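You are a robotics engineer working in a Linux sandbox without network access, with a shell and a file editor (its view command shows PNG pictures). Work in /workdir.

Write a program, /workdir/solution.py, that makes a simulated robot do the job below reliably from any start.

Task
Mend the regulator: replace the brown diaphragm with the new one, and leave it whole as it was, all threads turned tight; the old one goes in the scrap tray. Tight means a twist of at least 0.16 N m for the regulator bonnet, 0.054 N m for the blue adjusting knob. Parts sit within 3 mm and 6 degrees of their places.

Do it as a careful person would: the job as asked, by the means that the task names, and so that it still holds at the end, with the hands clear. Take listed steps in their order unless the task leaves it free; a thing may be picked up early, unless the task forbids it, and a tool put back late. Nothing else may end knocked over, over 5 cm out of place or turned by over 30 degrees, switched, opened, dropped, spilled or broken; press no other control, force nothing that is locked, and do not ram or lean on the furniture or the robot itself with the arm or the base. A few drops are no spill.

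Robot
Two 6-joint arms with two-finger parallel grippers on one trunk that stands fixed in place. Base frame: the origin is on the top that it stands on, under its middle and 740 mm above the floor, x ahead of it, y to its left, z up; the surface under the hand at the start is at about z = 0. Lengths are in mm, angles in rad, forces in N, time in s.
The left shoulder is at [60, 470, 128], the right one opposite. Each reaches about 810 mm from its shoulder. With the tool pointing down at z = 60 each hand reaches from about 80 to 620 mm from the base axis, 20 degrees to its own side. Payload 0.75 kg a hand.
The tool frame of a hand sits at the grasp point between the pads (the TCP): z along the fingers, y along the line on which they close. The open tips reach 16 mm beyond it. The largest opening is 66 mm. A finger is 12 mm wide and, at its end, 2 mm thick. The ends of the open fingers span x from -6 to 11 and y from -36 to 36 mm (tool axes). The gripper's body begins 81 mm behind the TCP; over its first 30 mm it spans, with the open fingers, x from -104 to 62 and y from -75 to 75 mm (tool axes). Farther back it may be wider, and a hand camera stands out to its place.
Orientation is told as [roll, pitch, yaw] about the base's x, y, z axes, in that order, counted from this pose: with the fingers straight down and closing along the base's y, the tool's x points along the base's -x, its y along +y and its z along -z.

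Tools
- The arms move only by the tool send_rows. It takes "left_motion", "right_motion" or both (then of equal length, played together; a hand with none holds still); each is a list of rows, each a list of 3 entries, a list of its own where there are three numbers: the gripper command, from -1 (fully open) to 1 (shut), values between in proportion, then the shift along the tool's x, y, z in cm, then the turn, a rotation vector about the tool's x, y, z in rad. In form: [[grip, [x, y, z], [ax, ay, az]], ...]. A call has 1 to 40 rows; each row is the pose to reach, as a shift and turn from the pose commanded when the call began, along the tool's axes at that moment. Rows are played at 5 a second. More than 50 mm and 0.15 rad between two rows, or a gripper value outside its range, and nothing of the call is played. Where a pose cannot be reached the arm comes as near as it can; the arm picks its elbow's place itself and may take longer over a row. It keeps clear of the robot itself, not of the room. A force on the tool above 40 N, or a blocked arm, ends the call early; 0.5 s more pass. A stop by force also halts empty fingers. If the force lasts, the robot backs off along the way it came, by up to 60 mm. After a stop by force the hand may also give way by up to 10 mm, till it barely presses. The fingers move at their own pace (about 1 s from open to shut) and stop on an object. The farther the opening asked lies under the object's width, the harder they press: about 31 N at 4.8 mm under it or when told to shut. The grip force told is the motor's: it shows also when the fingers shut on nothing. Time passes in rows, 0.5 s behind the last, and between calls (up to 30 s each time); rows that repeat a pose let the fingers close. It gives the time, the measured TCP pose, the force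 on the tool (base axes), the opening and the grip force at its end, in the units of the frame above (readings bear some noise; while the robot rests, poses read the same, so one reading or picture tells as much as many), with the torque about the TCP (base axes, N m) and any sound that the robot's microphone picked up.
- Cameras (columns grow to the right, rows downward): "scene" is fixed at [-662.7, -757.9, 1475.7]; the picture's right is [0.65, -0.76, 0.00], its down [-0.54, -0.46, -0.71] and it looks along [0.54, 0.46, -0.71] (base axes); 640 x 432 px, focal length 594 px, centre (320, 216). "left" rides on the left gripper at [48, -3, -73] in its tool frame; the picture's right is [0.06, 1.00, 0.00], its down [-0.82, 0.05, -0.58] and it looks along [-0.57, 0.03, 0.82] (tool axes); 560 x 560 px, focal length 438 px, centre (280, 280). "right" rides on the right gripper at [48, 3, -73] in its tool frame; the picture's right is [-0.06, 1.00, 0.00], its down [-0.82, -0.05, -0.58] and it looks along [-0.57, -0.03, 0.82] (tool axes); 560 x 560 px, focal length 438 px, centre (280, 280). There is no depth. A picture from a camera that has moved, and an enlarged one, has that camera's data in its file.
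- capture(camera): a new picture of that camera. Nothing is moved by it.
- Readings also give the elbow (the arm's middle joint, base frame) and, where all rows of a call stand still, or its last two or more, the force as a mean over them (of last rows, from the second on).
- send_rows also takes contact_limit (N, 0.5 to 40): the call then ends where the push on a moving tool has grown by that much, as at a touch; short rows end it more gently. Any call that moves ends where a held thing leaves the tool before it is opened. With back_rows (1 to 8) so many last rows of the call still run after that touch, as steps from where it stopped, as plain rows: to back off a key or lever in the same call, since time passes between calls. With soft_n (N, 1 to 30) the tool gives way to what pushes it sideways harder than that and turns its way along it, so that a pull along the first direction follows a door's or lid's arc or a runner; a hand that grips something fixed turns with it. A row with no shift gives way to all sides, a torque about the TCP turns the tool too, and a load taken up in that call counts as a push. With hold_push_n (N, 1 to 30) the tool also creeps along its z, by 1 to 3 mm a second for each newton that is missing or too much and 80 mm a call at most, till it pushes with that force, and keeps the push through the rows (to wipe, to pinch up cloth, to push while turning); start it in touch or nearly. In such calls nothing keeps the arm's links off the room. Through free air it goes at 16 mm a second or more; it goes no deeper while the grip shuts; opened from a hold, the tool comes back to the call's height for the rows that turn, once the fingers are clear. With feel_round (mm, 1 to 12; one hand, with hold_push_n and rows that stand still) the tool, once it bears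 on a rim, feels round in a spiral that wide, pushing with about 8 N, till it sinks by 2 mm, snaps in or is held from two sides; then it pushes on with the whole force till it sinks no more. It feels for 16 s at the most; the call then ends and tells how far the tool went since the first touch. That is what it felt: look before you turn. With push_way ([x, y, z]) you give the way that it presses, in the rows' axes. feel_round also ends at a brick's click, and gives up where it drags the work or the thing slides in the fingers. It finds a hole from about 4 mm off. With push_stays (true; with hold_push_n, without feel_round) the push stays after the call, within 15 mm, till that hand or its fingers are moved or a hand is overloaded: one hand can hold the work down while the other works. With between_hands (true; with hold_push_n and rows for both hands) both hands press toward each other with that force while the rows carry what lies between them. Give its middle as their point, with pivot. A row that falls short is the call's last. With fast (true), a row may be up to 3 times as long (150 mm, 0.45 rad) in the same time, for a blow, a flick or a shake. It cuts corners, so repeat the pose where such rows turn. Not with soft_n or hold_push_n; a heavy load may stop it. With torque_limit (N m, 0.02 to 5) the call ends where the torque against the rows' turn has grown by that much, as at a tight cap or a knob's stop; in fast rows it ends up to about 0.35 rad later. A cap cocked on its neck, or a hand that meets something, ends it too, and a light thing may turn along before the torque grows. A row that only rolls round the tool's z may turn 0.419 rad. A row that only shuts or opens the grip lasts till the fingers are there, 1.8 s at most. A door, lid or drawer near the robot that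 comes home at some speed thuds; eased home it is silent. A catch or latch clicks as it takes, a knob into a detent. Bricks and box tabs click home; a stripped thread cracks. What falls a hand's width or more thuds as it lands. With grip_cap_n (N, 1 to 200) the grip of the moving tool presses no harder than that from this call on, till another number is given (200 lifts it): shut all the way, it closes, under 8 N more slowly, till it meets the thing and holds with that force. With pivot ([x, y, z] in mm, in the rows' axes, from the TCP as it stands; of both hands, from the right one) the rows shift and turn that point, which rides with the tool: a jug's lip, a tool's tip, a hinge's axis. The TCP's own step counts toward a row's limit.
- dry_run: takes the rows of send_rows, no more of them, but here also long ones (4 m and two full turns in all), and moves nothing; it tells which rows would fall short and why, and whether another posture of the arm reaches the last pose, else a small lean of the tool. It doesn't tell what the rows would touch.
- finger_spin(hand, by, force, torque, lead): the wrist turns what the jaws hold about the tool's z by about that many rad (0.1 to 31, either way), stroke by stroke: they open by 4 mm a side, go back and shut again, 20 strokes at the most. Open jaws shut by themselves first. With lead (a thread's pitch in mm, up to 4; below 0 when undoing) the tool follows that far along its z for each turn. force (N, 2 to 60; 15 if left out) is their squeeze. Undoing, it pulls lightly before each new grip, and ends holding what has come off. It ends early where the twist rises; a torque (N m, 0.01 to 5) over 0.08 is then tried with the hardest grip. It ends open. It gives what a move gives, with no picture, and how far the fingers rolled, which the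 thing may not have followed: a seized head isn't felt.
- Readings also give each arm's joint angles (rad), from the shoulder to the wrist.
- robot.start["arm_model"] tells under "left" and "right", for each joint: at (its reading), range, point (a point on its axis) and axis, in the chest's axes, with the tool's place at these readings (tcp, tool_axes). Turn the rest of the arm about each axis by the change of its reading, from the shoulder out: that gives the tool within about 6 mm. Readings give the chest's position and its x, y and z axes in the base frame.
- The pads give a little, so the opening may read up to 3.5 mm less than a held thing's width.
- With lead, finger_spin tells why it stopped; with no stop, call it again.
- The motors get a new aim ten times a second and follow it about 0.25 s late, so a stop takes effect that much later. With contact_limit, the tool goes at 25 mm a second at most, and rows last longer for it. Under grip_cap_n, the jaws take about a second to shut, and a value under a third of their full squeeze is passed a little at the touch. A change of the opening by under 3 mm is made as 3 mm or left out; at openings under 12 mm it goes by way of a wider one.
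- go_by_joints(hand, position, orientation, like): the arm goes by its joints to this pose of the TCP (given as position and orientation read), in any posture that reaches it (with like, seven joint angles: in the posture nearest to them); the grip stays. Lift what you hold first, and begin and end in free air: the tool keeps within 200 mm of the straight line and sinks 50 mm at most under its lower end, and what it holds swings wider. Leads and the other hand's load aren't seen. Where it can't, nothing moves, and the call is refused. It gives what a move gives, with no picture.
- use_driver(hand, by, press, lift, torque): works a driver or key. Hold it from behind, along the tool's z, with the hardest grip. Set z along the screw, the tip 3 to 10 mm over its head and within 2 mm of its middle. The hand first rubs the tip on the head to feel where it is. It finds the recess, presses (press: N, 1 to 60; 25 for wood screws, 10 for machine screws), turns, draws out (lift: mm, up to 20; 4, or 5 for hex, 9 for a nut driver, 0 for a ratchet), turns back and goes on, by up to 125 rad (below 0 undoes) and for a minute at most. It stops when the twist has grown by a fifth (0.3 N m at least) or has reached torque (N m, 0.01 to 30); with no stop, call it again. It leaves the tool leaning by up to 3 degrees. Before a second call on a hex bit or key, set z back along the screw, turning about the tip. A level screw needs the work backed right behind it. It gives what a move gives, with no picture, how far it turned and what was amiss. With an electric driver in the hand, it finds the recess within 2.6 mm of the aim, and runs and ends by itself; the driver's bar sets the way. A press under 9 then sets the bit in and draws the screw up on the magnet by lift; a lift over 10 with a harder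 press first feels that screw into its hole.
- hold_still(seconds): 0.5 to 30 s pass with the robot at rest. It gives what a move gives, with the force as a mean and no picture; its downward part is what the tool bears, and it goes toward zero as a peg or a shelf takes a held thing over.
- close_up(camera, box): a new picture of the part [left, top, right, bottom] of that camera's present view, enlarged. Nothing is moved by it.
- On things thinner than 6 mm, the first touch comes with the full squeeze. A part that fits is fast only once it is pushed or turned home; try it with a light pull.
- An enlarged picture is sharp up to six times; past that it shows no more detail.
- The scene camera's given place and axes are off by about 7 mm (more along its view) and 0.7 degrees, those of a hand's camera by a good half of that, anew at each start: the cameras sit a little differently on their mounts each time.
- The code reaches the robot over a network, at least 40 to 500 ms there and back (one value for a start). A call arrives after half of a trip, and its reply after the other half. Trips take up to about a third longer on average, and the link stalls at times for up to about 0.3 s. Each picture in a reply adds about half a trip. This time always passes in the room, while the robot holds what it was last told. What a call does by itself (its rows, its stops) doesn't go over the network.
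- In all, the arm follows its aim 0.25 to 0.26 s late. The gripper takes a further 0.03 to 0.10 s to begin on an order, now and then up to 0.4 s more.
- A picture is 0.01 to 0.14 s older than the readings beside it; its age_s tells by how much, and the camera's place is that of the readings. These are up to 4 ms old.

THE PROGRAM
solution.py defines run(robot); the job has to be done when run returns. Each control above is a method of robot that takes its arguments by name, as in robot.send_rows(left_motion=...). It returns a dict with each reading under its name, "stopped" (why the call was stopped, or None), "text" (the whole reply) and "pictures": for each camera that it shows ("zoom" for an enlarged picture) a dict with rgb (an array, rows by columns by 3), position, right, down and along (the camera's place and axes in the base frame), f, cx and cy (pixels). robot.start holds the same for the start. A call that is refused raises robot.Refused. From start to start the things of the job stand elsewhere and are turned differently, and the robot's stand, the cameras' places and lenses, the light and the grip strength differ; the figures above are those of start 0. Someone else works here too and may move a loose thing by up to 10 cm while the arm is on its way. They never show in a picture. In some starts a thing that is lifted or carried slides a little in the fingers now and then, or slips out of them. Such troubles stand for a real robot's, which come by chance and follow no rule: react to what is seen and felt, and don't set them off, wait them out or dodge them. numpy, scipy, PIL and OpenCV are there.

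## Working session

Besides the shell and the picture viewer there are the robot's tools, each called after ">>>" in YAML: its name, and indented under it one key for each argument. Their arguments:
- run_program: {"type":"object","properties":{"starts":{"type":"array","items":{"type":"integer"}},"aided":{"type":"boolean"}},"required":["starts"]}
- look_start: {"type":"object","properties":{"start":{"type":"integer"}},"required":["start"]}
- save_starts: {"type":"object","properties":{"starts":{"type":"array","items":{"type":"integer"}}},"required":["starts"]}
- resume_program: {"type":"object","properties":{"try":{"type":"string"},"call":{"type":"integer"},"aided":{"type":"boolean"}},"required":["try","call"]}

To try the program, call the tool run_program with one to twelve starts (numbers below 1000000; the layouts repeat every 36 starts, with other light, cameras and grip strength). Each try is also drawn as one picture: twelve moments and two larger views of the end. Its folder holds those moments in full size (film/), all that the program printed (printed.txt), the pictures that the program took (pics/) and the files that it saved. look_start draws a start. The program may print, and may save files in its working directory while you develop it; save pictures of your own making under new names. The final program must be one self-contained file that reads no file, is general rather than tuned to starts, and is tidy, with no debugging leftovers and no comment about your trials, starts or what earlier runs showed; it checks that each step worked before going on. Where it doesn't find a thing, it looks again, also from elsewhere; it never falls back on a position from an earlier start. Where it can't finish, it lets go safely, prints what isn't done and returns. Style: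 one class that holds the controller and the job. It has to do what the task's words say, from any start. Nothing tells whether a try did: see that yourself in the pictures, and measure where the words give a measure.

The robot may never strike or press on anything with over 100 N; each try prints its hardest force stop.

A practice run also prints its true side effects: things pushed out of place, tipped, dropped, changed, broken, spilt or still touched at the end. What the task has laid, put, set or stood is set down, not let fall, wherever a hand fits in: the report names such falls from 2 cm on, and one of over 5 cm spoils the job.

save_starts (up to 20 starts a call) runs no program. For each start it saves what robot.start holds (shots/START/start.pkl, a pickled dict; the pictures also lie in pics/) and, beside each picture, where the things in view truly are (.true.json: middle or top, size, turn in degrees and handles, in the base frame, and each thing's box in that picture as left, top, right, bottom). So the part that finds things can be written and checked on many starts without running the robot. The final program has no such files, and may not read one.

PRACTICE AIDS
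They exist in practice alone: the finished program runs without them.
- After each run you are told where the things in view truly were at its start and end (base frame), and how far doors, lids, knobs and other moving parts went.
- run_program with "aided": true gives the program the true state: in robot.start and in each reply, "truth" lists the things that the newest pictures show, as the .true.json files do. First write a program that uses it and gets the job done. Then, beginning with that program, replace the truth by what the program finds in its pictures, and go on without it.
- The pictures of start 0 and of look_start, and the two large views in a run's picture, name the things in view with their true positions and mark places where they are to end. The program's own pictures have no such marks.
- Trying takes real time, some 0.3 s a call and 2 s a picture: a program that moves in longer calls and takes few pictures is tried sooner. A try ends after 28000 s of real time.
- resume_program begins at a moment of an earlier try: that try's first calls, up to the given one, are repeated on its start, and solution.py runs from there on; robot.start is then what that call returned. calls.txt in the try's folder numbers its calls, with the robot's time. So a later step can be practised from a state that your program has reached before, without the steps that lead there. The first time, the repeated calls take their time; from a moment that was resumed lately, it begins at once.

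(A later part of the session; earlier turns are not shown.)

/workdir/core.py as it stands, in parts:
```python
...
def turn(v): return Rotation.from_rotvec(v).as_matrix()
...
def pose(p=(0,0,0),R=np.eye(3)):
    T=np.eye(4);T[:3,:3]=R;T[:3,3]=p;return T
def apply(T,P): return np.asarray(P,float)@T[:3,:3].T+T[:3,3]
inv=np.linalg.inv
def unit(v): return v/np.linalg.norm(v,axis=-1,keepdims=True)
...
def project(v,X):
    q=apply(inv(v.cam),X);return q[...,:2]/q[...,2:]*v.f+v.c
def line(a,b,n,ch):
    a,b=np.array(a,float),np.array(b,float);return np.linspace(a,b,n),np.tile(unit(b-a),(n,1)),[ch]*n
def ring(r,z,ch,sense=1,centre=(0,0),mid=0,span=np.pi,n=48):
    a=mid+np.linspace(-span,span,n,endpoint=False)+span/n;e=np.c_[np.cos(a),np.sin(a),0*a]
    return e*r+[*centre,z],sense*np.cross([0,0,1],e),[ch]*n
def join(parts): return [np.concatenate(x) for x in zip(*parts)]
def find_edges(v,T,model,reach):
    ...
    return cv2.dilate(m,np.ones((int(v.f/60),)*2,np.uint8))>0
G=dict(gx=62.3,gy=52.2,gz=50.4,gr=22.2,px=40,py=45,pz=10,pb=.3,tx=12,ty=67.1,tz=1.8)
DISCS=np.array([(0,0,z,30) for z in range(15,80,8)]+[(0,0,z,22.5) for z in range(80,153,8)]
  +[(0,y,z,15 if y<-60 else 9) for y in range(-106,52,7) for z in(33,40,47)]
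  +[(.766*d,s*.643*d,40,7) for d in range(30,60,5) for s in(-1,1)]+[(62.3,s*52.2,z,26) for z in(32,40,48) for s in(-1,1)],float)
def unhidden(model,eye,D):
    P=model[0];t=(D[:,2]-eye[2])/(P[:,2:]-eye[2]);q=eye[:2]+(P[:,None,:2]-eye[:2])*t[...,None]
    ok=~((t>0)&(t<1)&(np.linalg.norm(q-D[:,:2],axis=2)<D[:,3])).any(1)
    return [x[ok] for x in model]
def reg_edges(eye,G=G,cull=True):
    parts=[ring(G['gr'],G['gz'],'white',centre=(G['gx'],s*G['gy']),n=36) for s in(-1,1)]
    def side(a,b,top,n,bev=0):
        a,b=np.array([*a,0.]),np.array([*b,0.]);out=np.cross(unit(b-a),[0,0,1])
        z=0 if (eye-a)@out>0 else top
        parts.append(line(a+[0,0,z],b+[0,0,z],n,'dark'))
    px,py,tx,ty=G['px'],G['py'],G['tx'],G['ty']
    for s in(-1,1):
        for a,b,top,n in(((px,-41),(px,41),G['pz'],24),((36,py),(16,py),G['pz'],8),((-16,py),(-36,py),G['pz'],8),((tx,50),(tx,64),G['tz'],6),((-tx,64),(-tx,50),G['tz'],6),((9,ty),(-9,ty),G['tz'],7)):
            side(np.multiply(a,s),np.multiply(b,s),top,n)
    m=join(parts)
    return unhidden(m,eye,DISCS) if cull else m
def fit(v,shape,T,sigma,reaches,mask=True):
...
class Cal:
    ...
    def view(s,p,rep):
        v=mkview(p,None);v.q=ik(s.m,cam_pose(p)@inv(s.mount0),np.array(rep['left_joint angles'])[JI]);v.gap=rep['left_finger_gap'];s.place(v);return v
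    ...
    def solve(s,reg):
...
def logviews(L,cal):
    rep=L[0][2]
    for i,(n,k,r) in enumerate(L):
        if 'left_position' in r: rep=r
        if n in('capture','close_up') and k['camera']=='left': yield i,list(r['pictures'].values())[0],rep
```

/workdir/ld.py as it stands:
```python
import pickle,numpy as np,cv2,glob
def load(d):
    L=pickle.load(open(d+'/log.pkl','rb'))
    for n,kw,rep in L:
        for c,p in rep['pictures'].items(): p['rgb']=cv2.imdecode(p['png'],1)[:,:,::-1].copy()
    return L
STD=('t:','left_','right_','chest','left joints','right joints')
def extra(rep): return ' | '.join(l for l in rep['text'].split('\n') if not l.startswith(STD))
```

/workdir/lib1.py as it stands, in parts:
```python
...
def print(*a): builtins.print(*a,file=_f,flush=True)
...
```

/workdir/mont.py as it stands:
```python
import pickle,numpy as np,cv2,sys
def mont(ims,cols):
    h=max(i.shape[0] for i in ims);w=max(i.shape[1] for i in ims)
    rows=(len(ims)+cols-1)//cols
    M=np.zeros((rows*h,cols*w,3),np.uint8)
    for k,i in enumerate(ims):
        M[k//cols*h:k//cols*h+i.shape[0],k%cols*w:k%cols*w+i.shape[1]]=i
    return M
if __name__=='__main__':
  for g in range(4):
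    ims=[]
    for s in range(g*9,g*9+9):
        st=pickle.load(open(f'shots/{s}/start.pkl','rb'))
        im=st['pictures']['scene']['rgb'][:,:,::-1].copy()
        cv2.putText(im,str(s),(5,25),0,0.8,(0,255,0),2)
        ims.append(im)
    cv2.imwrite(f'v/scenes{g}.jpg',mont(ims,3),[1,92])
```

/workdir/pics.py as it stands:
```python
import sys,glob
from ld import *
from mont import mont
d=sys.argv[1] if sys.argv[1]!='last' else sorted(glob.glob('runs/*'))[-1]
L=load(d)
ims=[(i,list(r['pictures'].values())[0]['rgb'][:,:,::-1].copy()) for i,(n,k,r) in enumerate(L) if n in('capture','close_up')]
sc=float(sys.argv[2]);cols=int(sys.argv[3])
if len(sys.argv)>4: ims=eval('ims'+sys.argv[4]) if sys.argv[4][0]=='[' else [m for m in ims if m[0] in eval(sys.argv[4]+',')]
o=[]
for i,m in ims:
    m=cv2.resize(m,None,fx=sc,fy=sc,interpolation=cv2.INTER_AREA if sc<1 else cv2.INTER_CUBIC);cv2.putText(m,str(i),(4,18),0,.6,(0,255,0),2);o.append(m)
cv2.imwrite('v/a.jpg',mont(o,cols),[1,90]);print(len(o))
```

View /workdir/v/b.jpg

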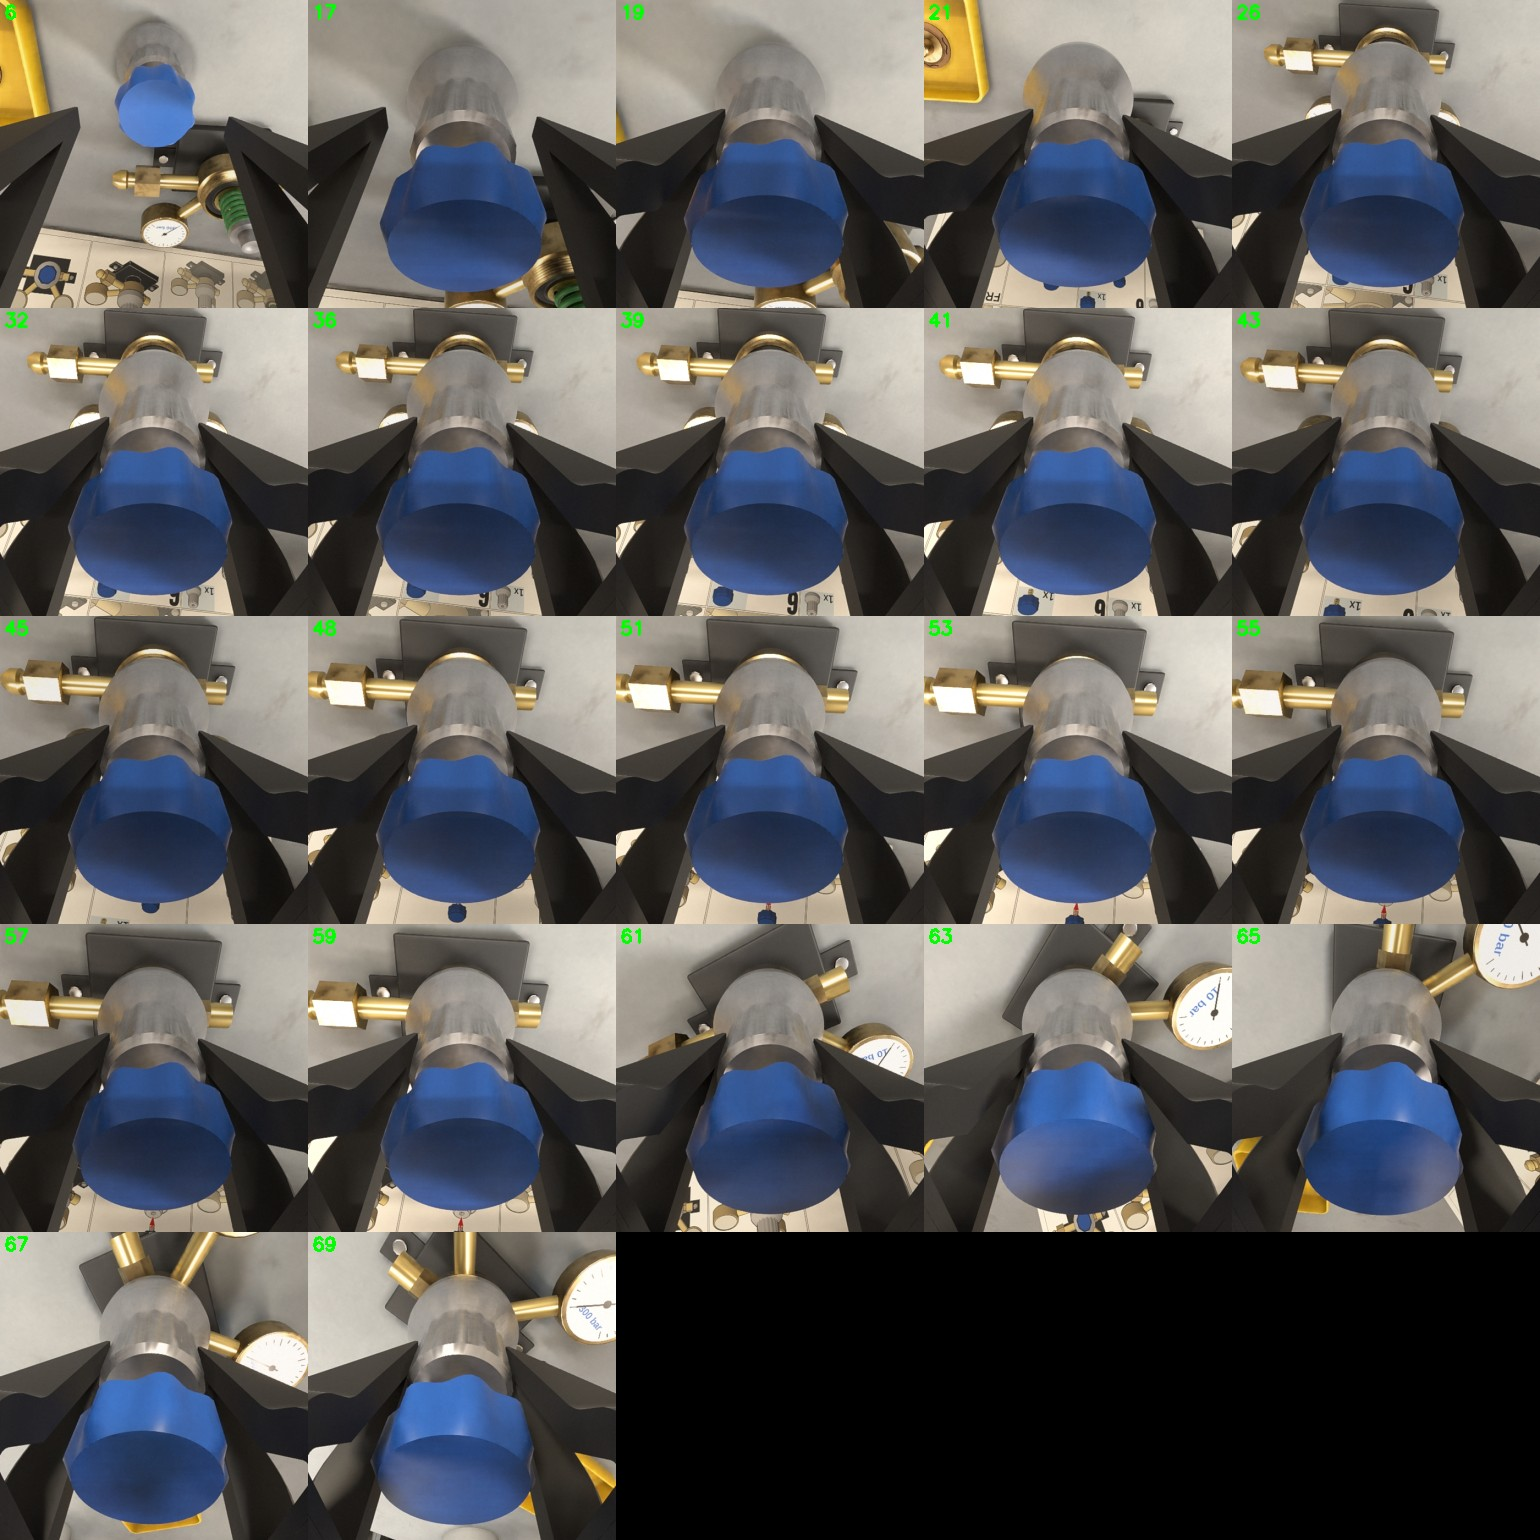

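View /workdir/v/a.jpg

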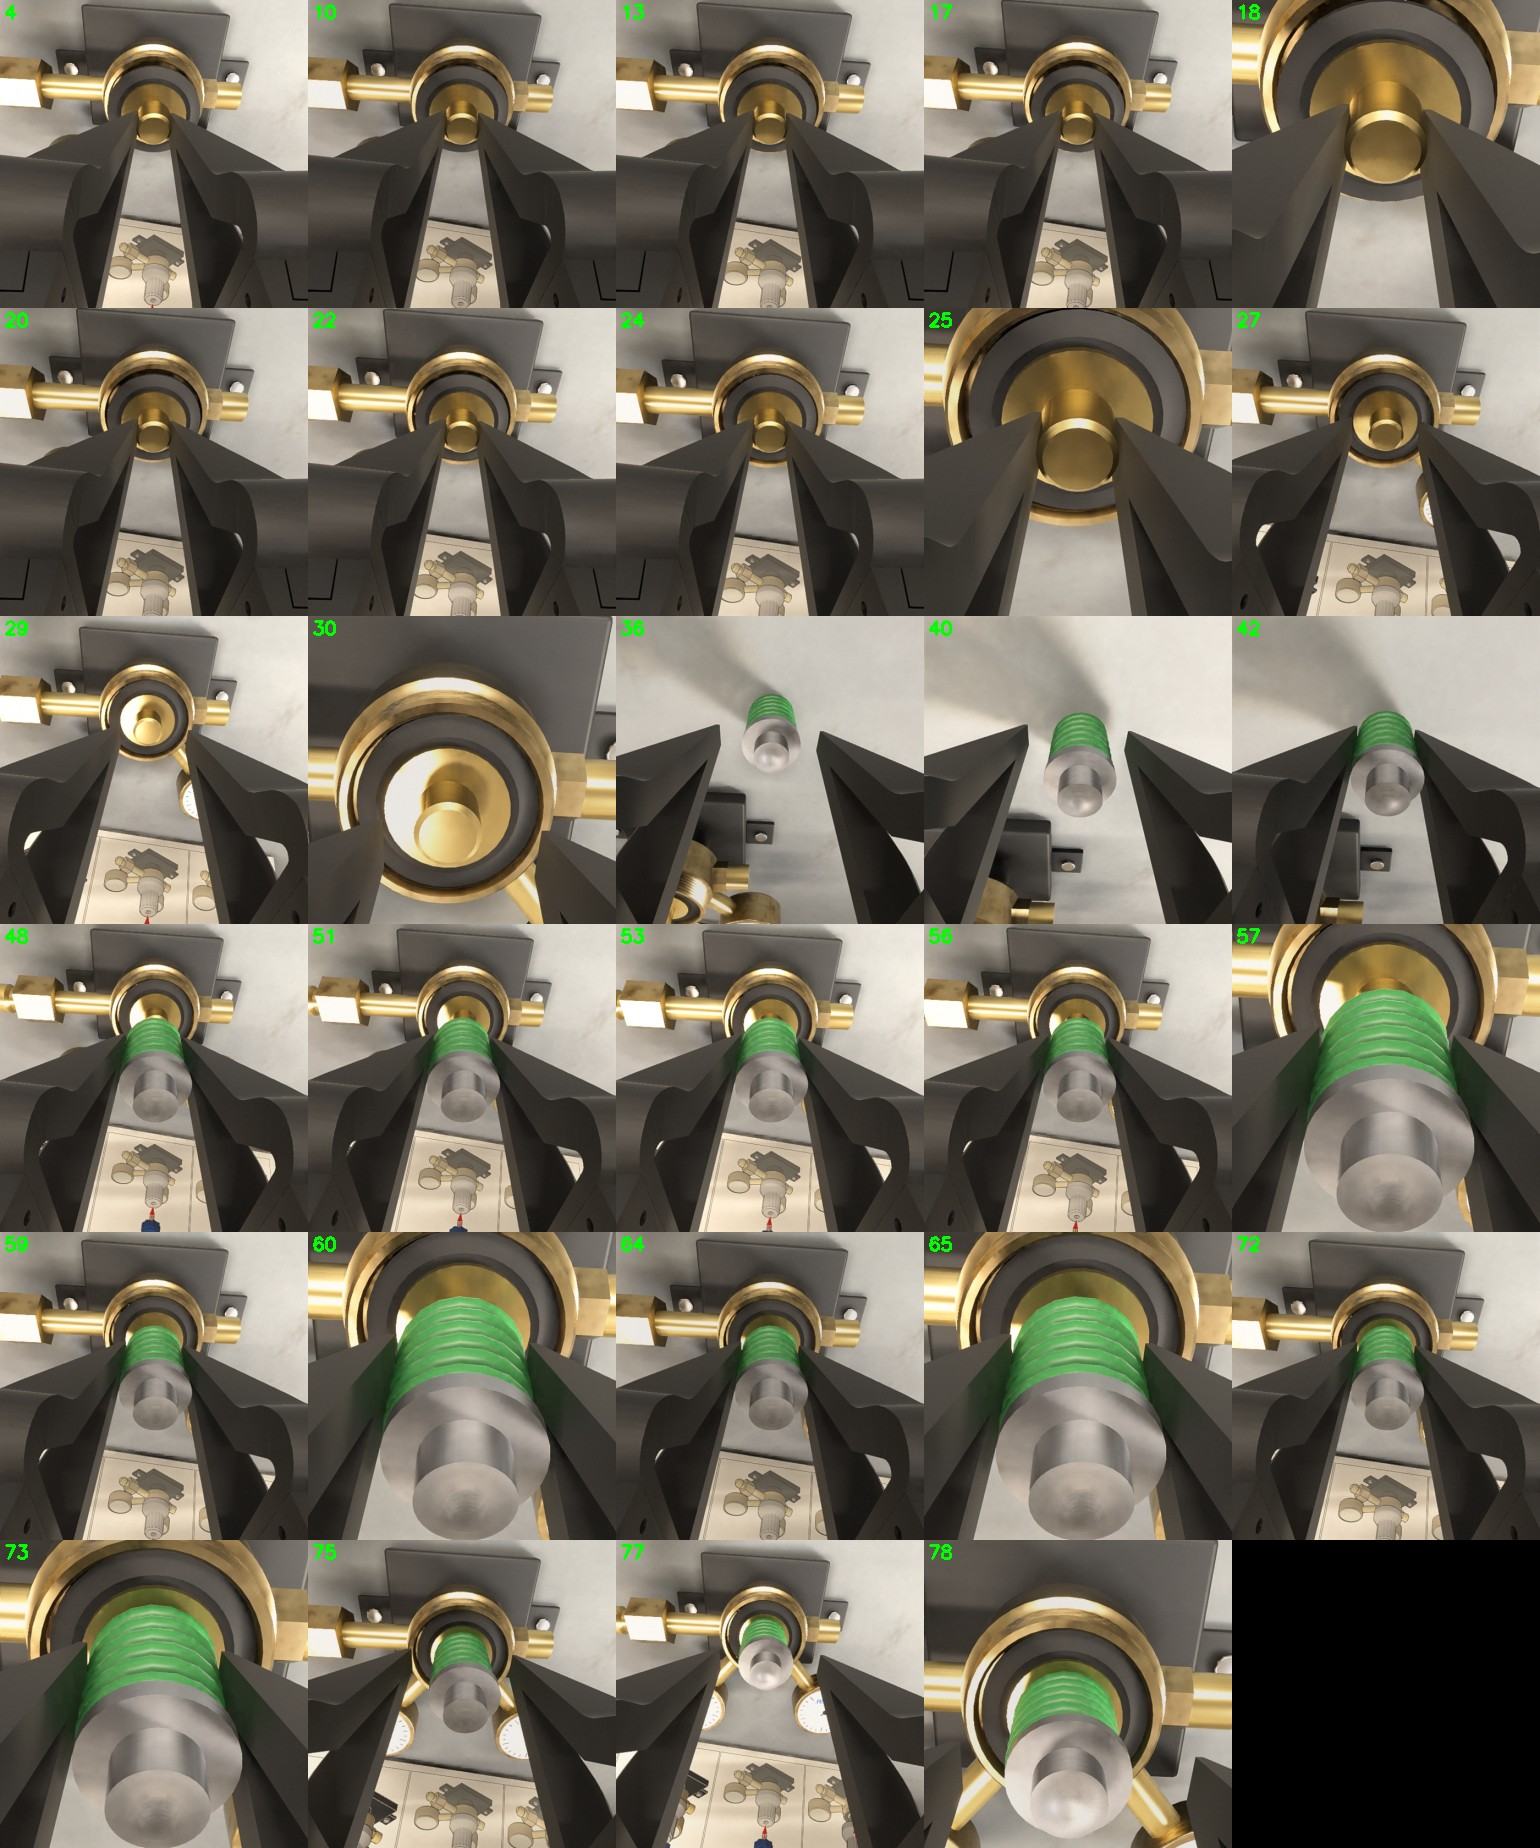

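```bash
cd /workdir && python3 - <<'E'
s=open('core.py').read()
s=s.replace("G=dict(gx=62.3,gy=52.2,gz=50.4,gr=22.2,px=40,py=45,pz=10,pb=.3,tx=12,ty=67.1,tz=1.8)","G=dict(gx=62.06,gy=52.07,gz=51.5,gr=22.08,px=40,py=45,pz=11.6,pb=1.5,tx=11.93,ty=67.1,tz=3.2,zb=6)")
a=s.index("    def side(a,b,top,n,bev=0):");b=s.index("    px,py,tx,ty=G['px']")
s=s[:a]+"""    def side(a,b,top,n):
        a,b=np.array([*a,0.]),np.array([*b,0.]);out=np.cross(unit(b-a),[0,0,1]);d=(eye-a)@out
        bev,low=(G['pb'],G['zb']) if top>5 else (0,0)
        o=bev*(unit(out*eye[2]-[0,0,d])-out)+[0,0,low+bev if d>0 else top-bev]
        parts.append(line(a+o,b+o,n,'dark'))
"""+s[b:]
open('core.py','w').write(s)
E
python3 cal1.py
python3 - <<'E'
from ld import *
L=load('runs/018_start8')
for t in L[29][2]['truth']: print(t)
E
```

```text
fingers [-5.43 -0.63  6.62] 1.0 [ 0.26 -0.24  0.59]
8 25 dq [-0.08  0.22  0.1  -2.7  -0.57 -0.09] mount [ 6.13 -1.18 -7.26] [-0.3   0.17  0.01] reg [304.4  274.95  -0.25] [0.   0.   0.62]
8 25 dq [-0.06  0.22  0.04 -2.77 -0.51 -0.15] mount [ 5.54 -0.5  -6.91] [-0.23  0.23  0.  ] reg [304.96 275.52  -0.31] [0.   0.   0.56]
[0.61 0.5  0.87 0.31 0.22 0.18] 1.948913812637329
fingers [ 0.57 -0.5  -5.53] 1.0 [0.13 0.21 0.22]
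1 23 dq [ 0.04 -0.06  0.34 -1.08  0.06 -2.43] mount [-1.12  0.24  4.16] [0.05 0.08 0.03] reg [251.5   70.59  -0.33] [0.  0.  0.5]
1 23 dq [ 0.04 -0.06  0.23 -1.07  0.18 -2.47] mount [-0.82  0.47  5.28] [0.06 0.06 0.03] reg [251.19  70.9   -0.81] [0.   0.   0.46]
[0.26 0.16 0.4  0.08 0.18 0.07] 1.7729547023773193
fingers [-0.61  0.76 -0.44] 1.0 [ 0.53 -0.   -0.01]
4 22 dq [ 0.11 -0.34  0.11  2.57 -0.25 -0.68] mount [ 0.14  0.01 -1.57] [-0.21  0.52  0.01] reg [293.63 114.4    0.01] [ 0.   0.  -0.8]
4 22 dq [ 0.11 -0.48  0.12  2.57 -0.26 -0.63] mount [-0.29 -0.95 -0.22] [-0.32  0.6   0.02] reg [293.82 113.8   -0.49] [ 0.    0.   -0.76]
[0.34 0.21 0.84 0.25 0.22 0.12] 1.7571640014648438
{'name': 'new diaphragm', 'centre': [300.0, 270.0, 66.0], 'size': [44.0, 44.0, 18.0], 'yaw': -124.0, 'tilt': 0, 'foot_top_z': [57.0, 75.0]}
{'name': 'green spring', 'centre': [201.0, 329.0, 16.0], 'size': [26.0, 26.0, 32.0], 'yaw': -90.0, 'tilt': 0, 'foot_top_z': [0.0, 32.0]}
{'name': 'spring button', 'centre': [201.0, 329.0, 36.0], 'size': [26.0, 26.0, 20.0], 'yaw': -90.0, 'tilt': 0, 'foot_top_z': [26.0, 46.0]}
{'name': 'regulator bonnet', 'centre': [206.0, 198.0, 32.0], 'size': [59.0, 59.0, 64.0], 'yaw': 97.0, 'tilt': 0, 'foot_top_z': [0.0, 64.0]}
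{'name': 'blue adjusting knob', 'centre': [206.0, 198.0, 80.0], 'size': [42.0, 42.0, 40.0], 'yaw': 98.0, 'tilt': 0, 'foot_top_z': [60.0, 100.0]}
{'name': 'brown diaphragm', 'centre': [217.0, 51.0, 13.0], 'size': [44.0, 44.0, 18.0], 'yaw': -90.0, 'tilt': 0, 'foot_top_z': [4.0, 22.0]}
{'name': 'scrap tray', 'top': [214.0, 51.0, 4.0], 'size': [104.0, 94.0], 'yaw': -91.0}
{'name': 'leaflet', 'centre': [545.0, 211.0, 133.0], 'size': [420.0, 193.0, 265.0], 'yaw': -101.0, 'tilt': 0, 'foot_top_z': [0.0, 265.0]}
{'name': 'scrap tray', 'centre': [214.0, 51.0, 15.0], 'size': [110.0, 100.0, 30.0], 'yaw': -91.0, 'tilt': 0, 'foot_top_z': [0.0, 30.0]}
{'name': 'red hose plug', 'centre': [418.0, -410.0, 9.0], 'size': [20.0, 17.0, 56.0], 'yaw': -90.0, 'tilt': 90, 'foot_top_z': [0.0, 17.0]}
{'name': 'red hose', 'centre': [325.0, -337.0, 5.0], 'corners': [[300.0, -289.0, 4.0], [307.0, -392.0, 4.0], [388.0, -410.0, 9.0], [388.0, -265.0, 9.0]], 'top_z': 9.0}
{'name': 'red hose plug', 'centre': [418.0, -265.0, 9.0], 'size': [20.0, 17.0, 56.0], 'yaw': -90.0, 'tilt': 90, 'foot_top_z': [0.0, 17.0]}
{'name': 'blue hose plug', 'centre': [418.0, -205.0, 9.0], 'size': [20.0, 17.0, 56.0], 'yaw': -90.0, 'tilt': 90, 'foot_top_z': [0.0, 17.0]}
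{'name': 'hose chart', 'centre': [680.0, -500.0, 148.0], 'size': [420.0, 103.0, 296.0], 'yaw': -90.0, 'tilt': 0, 'foot_top_z': [0.0, 296.0]}
```

```bash
cd /workdir && python3 - <<'E'
from ld import *
from mont import mont
g=lambda L,i:list(L[i][2]['pictures'].values())[0]['rgb'][:,:,::-1]
L=load('runs/018_start8');M=load('runs/023_start8')
ims=[g(L,40)[330:530,60:330],g(M,49)[0:200,150:420],g(M,61)[0:560,0:560],g(M,55)]
ims=[cv2.resize((255*(i/255.)**.55).astype(np.uint8),None,fx=750/i.shape[1],fy=750/i.shape[1],interpolation=cv2.INTER_CUBIC) for i in ims]
cv2.imwrite('v/a.jpg',mont(ims,2))
E
```

```text
(no output)
```

View /workdir/v/a.jpg

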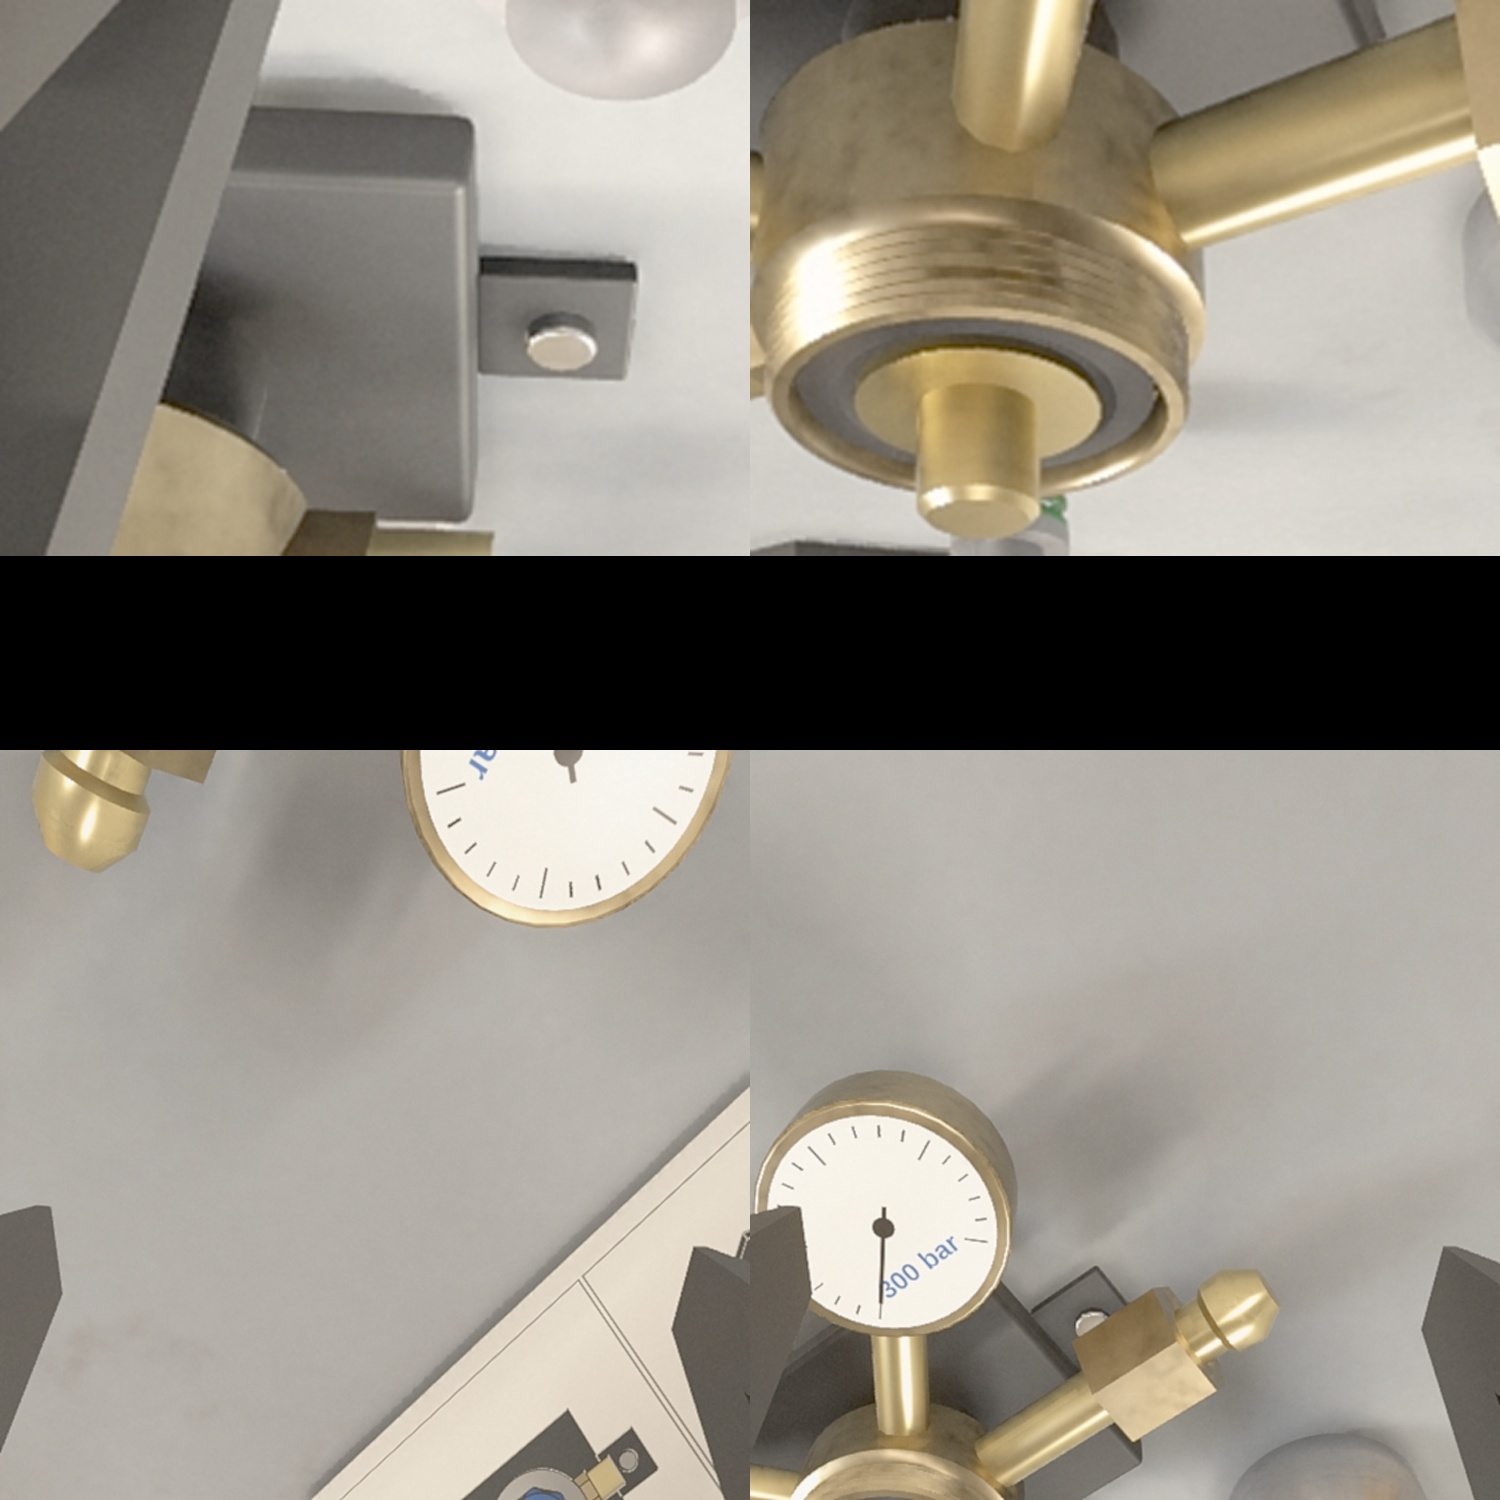

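```bash
cd /workdir && cat > geo4.py <<'E'
from core import *
from ld import load
import pickle
C=pickle.load(open('cal1.pkl','rb'))
V=[v for v in pickle.load(open('geo2.pkl','rb')) if v.i<45]
for j,v in enumerate(V): v.g=j//2;v.open=True
for s in C:
    cal,reg=C[s];L=load('runs/005_start'+s)
    for i,p,rep in list(logviews(L,cal))[:-2:2]:
        v=cal.view(p,rep);f=fit(v,reg_edges,reg,[8,8,8,.02,.02,.02],[4,2,1,1])
        if f.hits>70: v.T=f.pose;v.g=V[-1].g+1;v.open=False;V.append(v)
print(len(V))
G=dict(gx=62.06,gy=52.07,gz=51.5,gr=22.08,px=40,py=45,pz=12,pb=1.5,tx=12,ty=67.,tz=3,tb=0,z1=6,z2=3,z3=0,rr=23,rz=62,bias=0)
SD=dict(gx=.02,gy=.02,gz=2,gr=2,px=1,py=1,pz=2,pb=.02,tx=1,ty=1,tz=1,tb=.02,rr=1,rz=2,z1=4,z2=4,z3=4,bias=1)
def model(eye,G):
    parts=[ring(G['gr'],G['gz'],'white',centre=(G['gx'],s*G['gy']),n=36) for s in(-1,1)]
    def side(a,b,top,n,bev):
        a,b=np.array([*a,0.]),np.array([*b,0.]);out=np.cross(unit(b-a),[0,0,1]);d=(eye-a)@out
        nn=unit(out*eye[2]-np.array([0,0,d]))
        o=-out*bev+[0,0,bev+np.interp(d/eye[2],[.1,.25,.45],[G['z1'],G['z2'],G['z3']]) if d>0 else top-bev]+nn*bev
        if top is G['tz']: o=np.array([0,0,bev if d>0 else top])
        parts.append(line(a+o,b+o,n,'dark'))
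    px,py,tx,ty=G['px'],G['py'],G['tx'],G['ty']
    for s in(-1,1):
        for a,b,top,n,bv in(((px,-41),(px,41),G['pz'],24,'pb'),((36,py),(16,py),G['pz'],8,'pb'),((-16,py),(-36,py),G['pz'],8,'pb'),((tx,50),(tx,64),G['tz'],6,'tb'),((-tx,64),(-tx,50),G['tz'],6,'tb'),((9,ty),(-9,ty),G['tz'],7,'tb')):
            side(np.multiply(a,s),np.multiply(b,s),top,n,G[bv])
    n0=sum(len(p[0]) for p in parts)
    az=np.arctan2(eye[1],eye[0])
    parts+=[ring(G['rr'],G['rz'],'dark',mid=az,span=1.6,n=30),ring(G['rr'],G['rz'],'dark',mid=az+np.pi,span=1,n=20)]
    return join(parts),n0
K=list(G);ng=V[-1].g+1;y=np.r_[[G[k] for k in K],np.zeros(6*ng)];y0=y.copy()
def T(y,v): x=y[len(K)+6*v.g:][:6];T=v.T;return pose(T[:3,3]+x[:3],turn(x[3:]/100)@T[:3,:3])
for reach in(2.5,1.5,1):
    M=[]
    for j,v in enumerate(V):
        eye=apply(inv(v.T),v.cam[:3,3]);m,n0=model(eye,dict(zip(K,y)));px=v.f/np.linalg.norm(eye)
        ok,e,n=find_edges(v,T(y,v),m,max(2,round(reach*px)))
        keep=unhidden([m[0],np.arange(len(m[0]))],eye,DISCS[~((DISCS[:,2]>62)&(DISCS[:,0]==0))] if v.open else DISCS)[1];vis=np.zeros(len(ok),bool);vis[keep]=1;vis[n0:]=v.open
        u=project(v,apply(T(y,v),m[0])).astype(int).clip(0,559);ok&=vis&~v.mask[u[:,1],u[:,0]]
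        M.append((eye,ok,e,n,(m[2]=='dark')))
    def r1(y,j):
        g=dict(zip(K,y));v=V[j];eye,ok,e,n,dk=M[j]
        return (((project(v,apply(T(y,v),model(eye,g)[0][0]))-e)*n).sum(1)+dk*g['bias'])[ok]/.4
    W=np.r_[[1/SD[k] for k in K],np.full(6*ng,.2)]
    for it in range(4):
        H=np.diag(W*W);b=W*W*(y-y0);R=[]
        for j,v in enumerate(V):
            r=r1(y,j);R.append(r);I=np.r_[:len(K),len(K)+6*v.g+np.arange(6)]
            J=np.array([(r1(y+np.eye(len(y))[i]*1e-3,j)-r)/1e-3 for i in I]).T;w=1/(1+r*r)
            H[np.ix_(I,I)]+=J.T@(J*w[:,None]);b[I]+=J.T@(w*r)
        y=y-np.linalg.solve(H,b)
    print(np.median(np.abs(np.concatenate(R)))*.4,{k:round(float(a),2) for k,a in zip(K,y)})
E
python3 geo4.py
```

```text
54
0.1288531423521085 {'gx': 62.08, 'gy': 52.05, 'gz': 50.72, 'gr': 22.09, 'px': 39.95, 'py': 45.02, 'pz': 10.8, 'pb': 1.5, 'tx': 12.0, 'ty': 66.93, 'tz': 2.41, 'tb': 0.0, 'z1': 4.97, 'z2': -1.36, 'z3': 0.47, 'rr': 23.05, 'rz': 61.17, 'bias': 0.0}
0.11616677685999716 {'gx': 62.08, 'gy': 52.05, 'gz': 50.56, 'gr': 22.09, 'px': 39.95, 'py': 45.04, 'pz': 10.6, 'pb': 1.5, 'tx': 12.0, 'ty': 66.89, 'tz': 2.23, 'tb': 0.0, 'z1': 5.04, 'z2': -1.39, 'z3': 0.58, 'rr': 23.05, 'rz': 61.0, 'bias': 0.04}
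0.11683154365025938 {'gx': 62.08, 'gy': 52.05, 'gz': 50.53, 'gr': 22.09, 'px': 39.95, 'py': 45.04, 'pz': 10.56, 'pb': 1.5, 'tx': 12.0, 'ty': 66.89, 'tz': 2.2, 'tb': 0.0, 'z1': 4.98, 'z2': -1.42, 'z3': 0.71, 'rr': 23.05, 'rz': 60.97, 'bias': 0.05}
```

```bash
cd /workdir && python3 - <<'E'
s=open('core.py').read()
s=s.replace("gz=51.5,gr=22.08,px=40,py=45,pz=11.6,pb=1.5,tx=11.93,ty=67.1,tz=3.2,zb=6","gz=50.5,gr=22.08,px=40,py=45,pz=10.6,pb=1.5,tx=12,ty=66.9,tz=2.2,zb=5").replace("(G['pb'],G['zb']) if","(G['pb'],np.interp(d/eye[2],[.1,.2],[5,0])) if")
open('core.py','w').write(s)
E
python3 cal1.py; python3 pics.py runs/013_start8 0.5 6;  cp v/a.jpg v/b.jpg; python3 pics.py runs/012_start8 0.5 5
```

```text
fingers [-5.43 -0.63  6.62] 1.0 [ 0.26 -0.24  0.59]
8 25 dq [ 0.01  0.06  0.28 -2.79 -0.71  0.1 ] mount [ 6.04 -0.75 -6.94] [-0.25  0.22  0.  ] reg [304.41 275.39   0.48] [0.   0.   0.76]
8 25 dq [ 0.    0.05  0.27 -2.84 -0.7   0.06] mount [ 5.5  -0.21 -6.88] [-0.2   0.27 -0.  ] reg [304.95 275.94   0.5 ] [0.   0.   0.73]
[0.33 0.19 0.41 0.12 0.16 0.08] 1.6631457805633545
fingers [ 0.57 -0.5  -5.53] 1.0 [0.13 0.21 0.22]
1 23 dq [ 0.07 -0.13  0.37 -1.09  0.17 -2.48] mount [-0.74  0.84  4.94] [ 0.15 -0.    0.03] reg [250.9   71.5    0.65] [0.   0.   0.43]
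1 23 dq [ 0.07 -0.13  0.32 -1.08  0.21 -2.47] mount [-0.62  0.76  5.45] [ 0.14 -0.01  0.03] reg [250.75  71.43   0.41] [0.   0.   0.43]
[0.27 0.13 0.37 0.11 0.18 0.08] 1.824120283126831
fingers [-0.61  0.76 -0.44] 1.0 [ 0.53 -0.   -0.01]
4 22 dq [ 0.1  -0.31  0.09  2.54 -0.2  -0.73] mount [ 0.23  0.3  -1.06] [-0.15  0.48  0.01] reg [293.68 114.83   0.5 ] [ 0.    0.   -0.85]
4 22 dq [ 0.09 -0.43  0.14  2.54 -0.25 -0.67] mount [-0.18 -0.77 -0.12] [-0.27  0.55  0.02] reg [293.96 114.15   0.12] [ 0.   0.  -0.8]
[0.42 0.22 0.62 0.22 0.22 0.12] 1.7249596118927002
31
15
```

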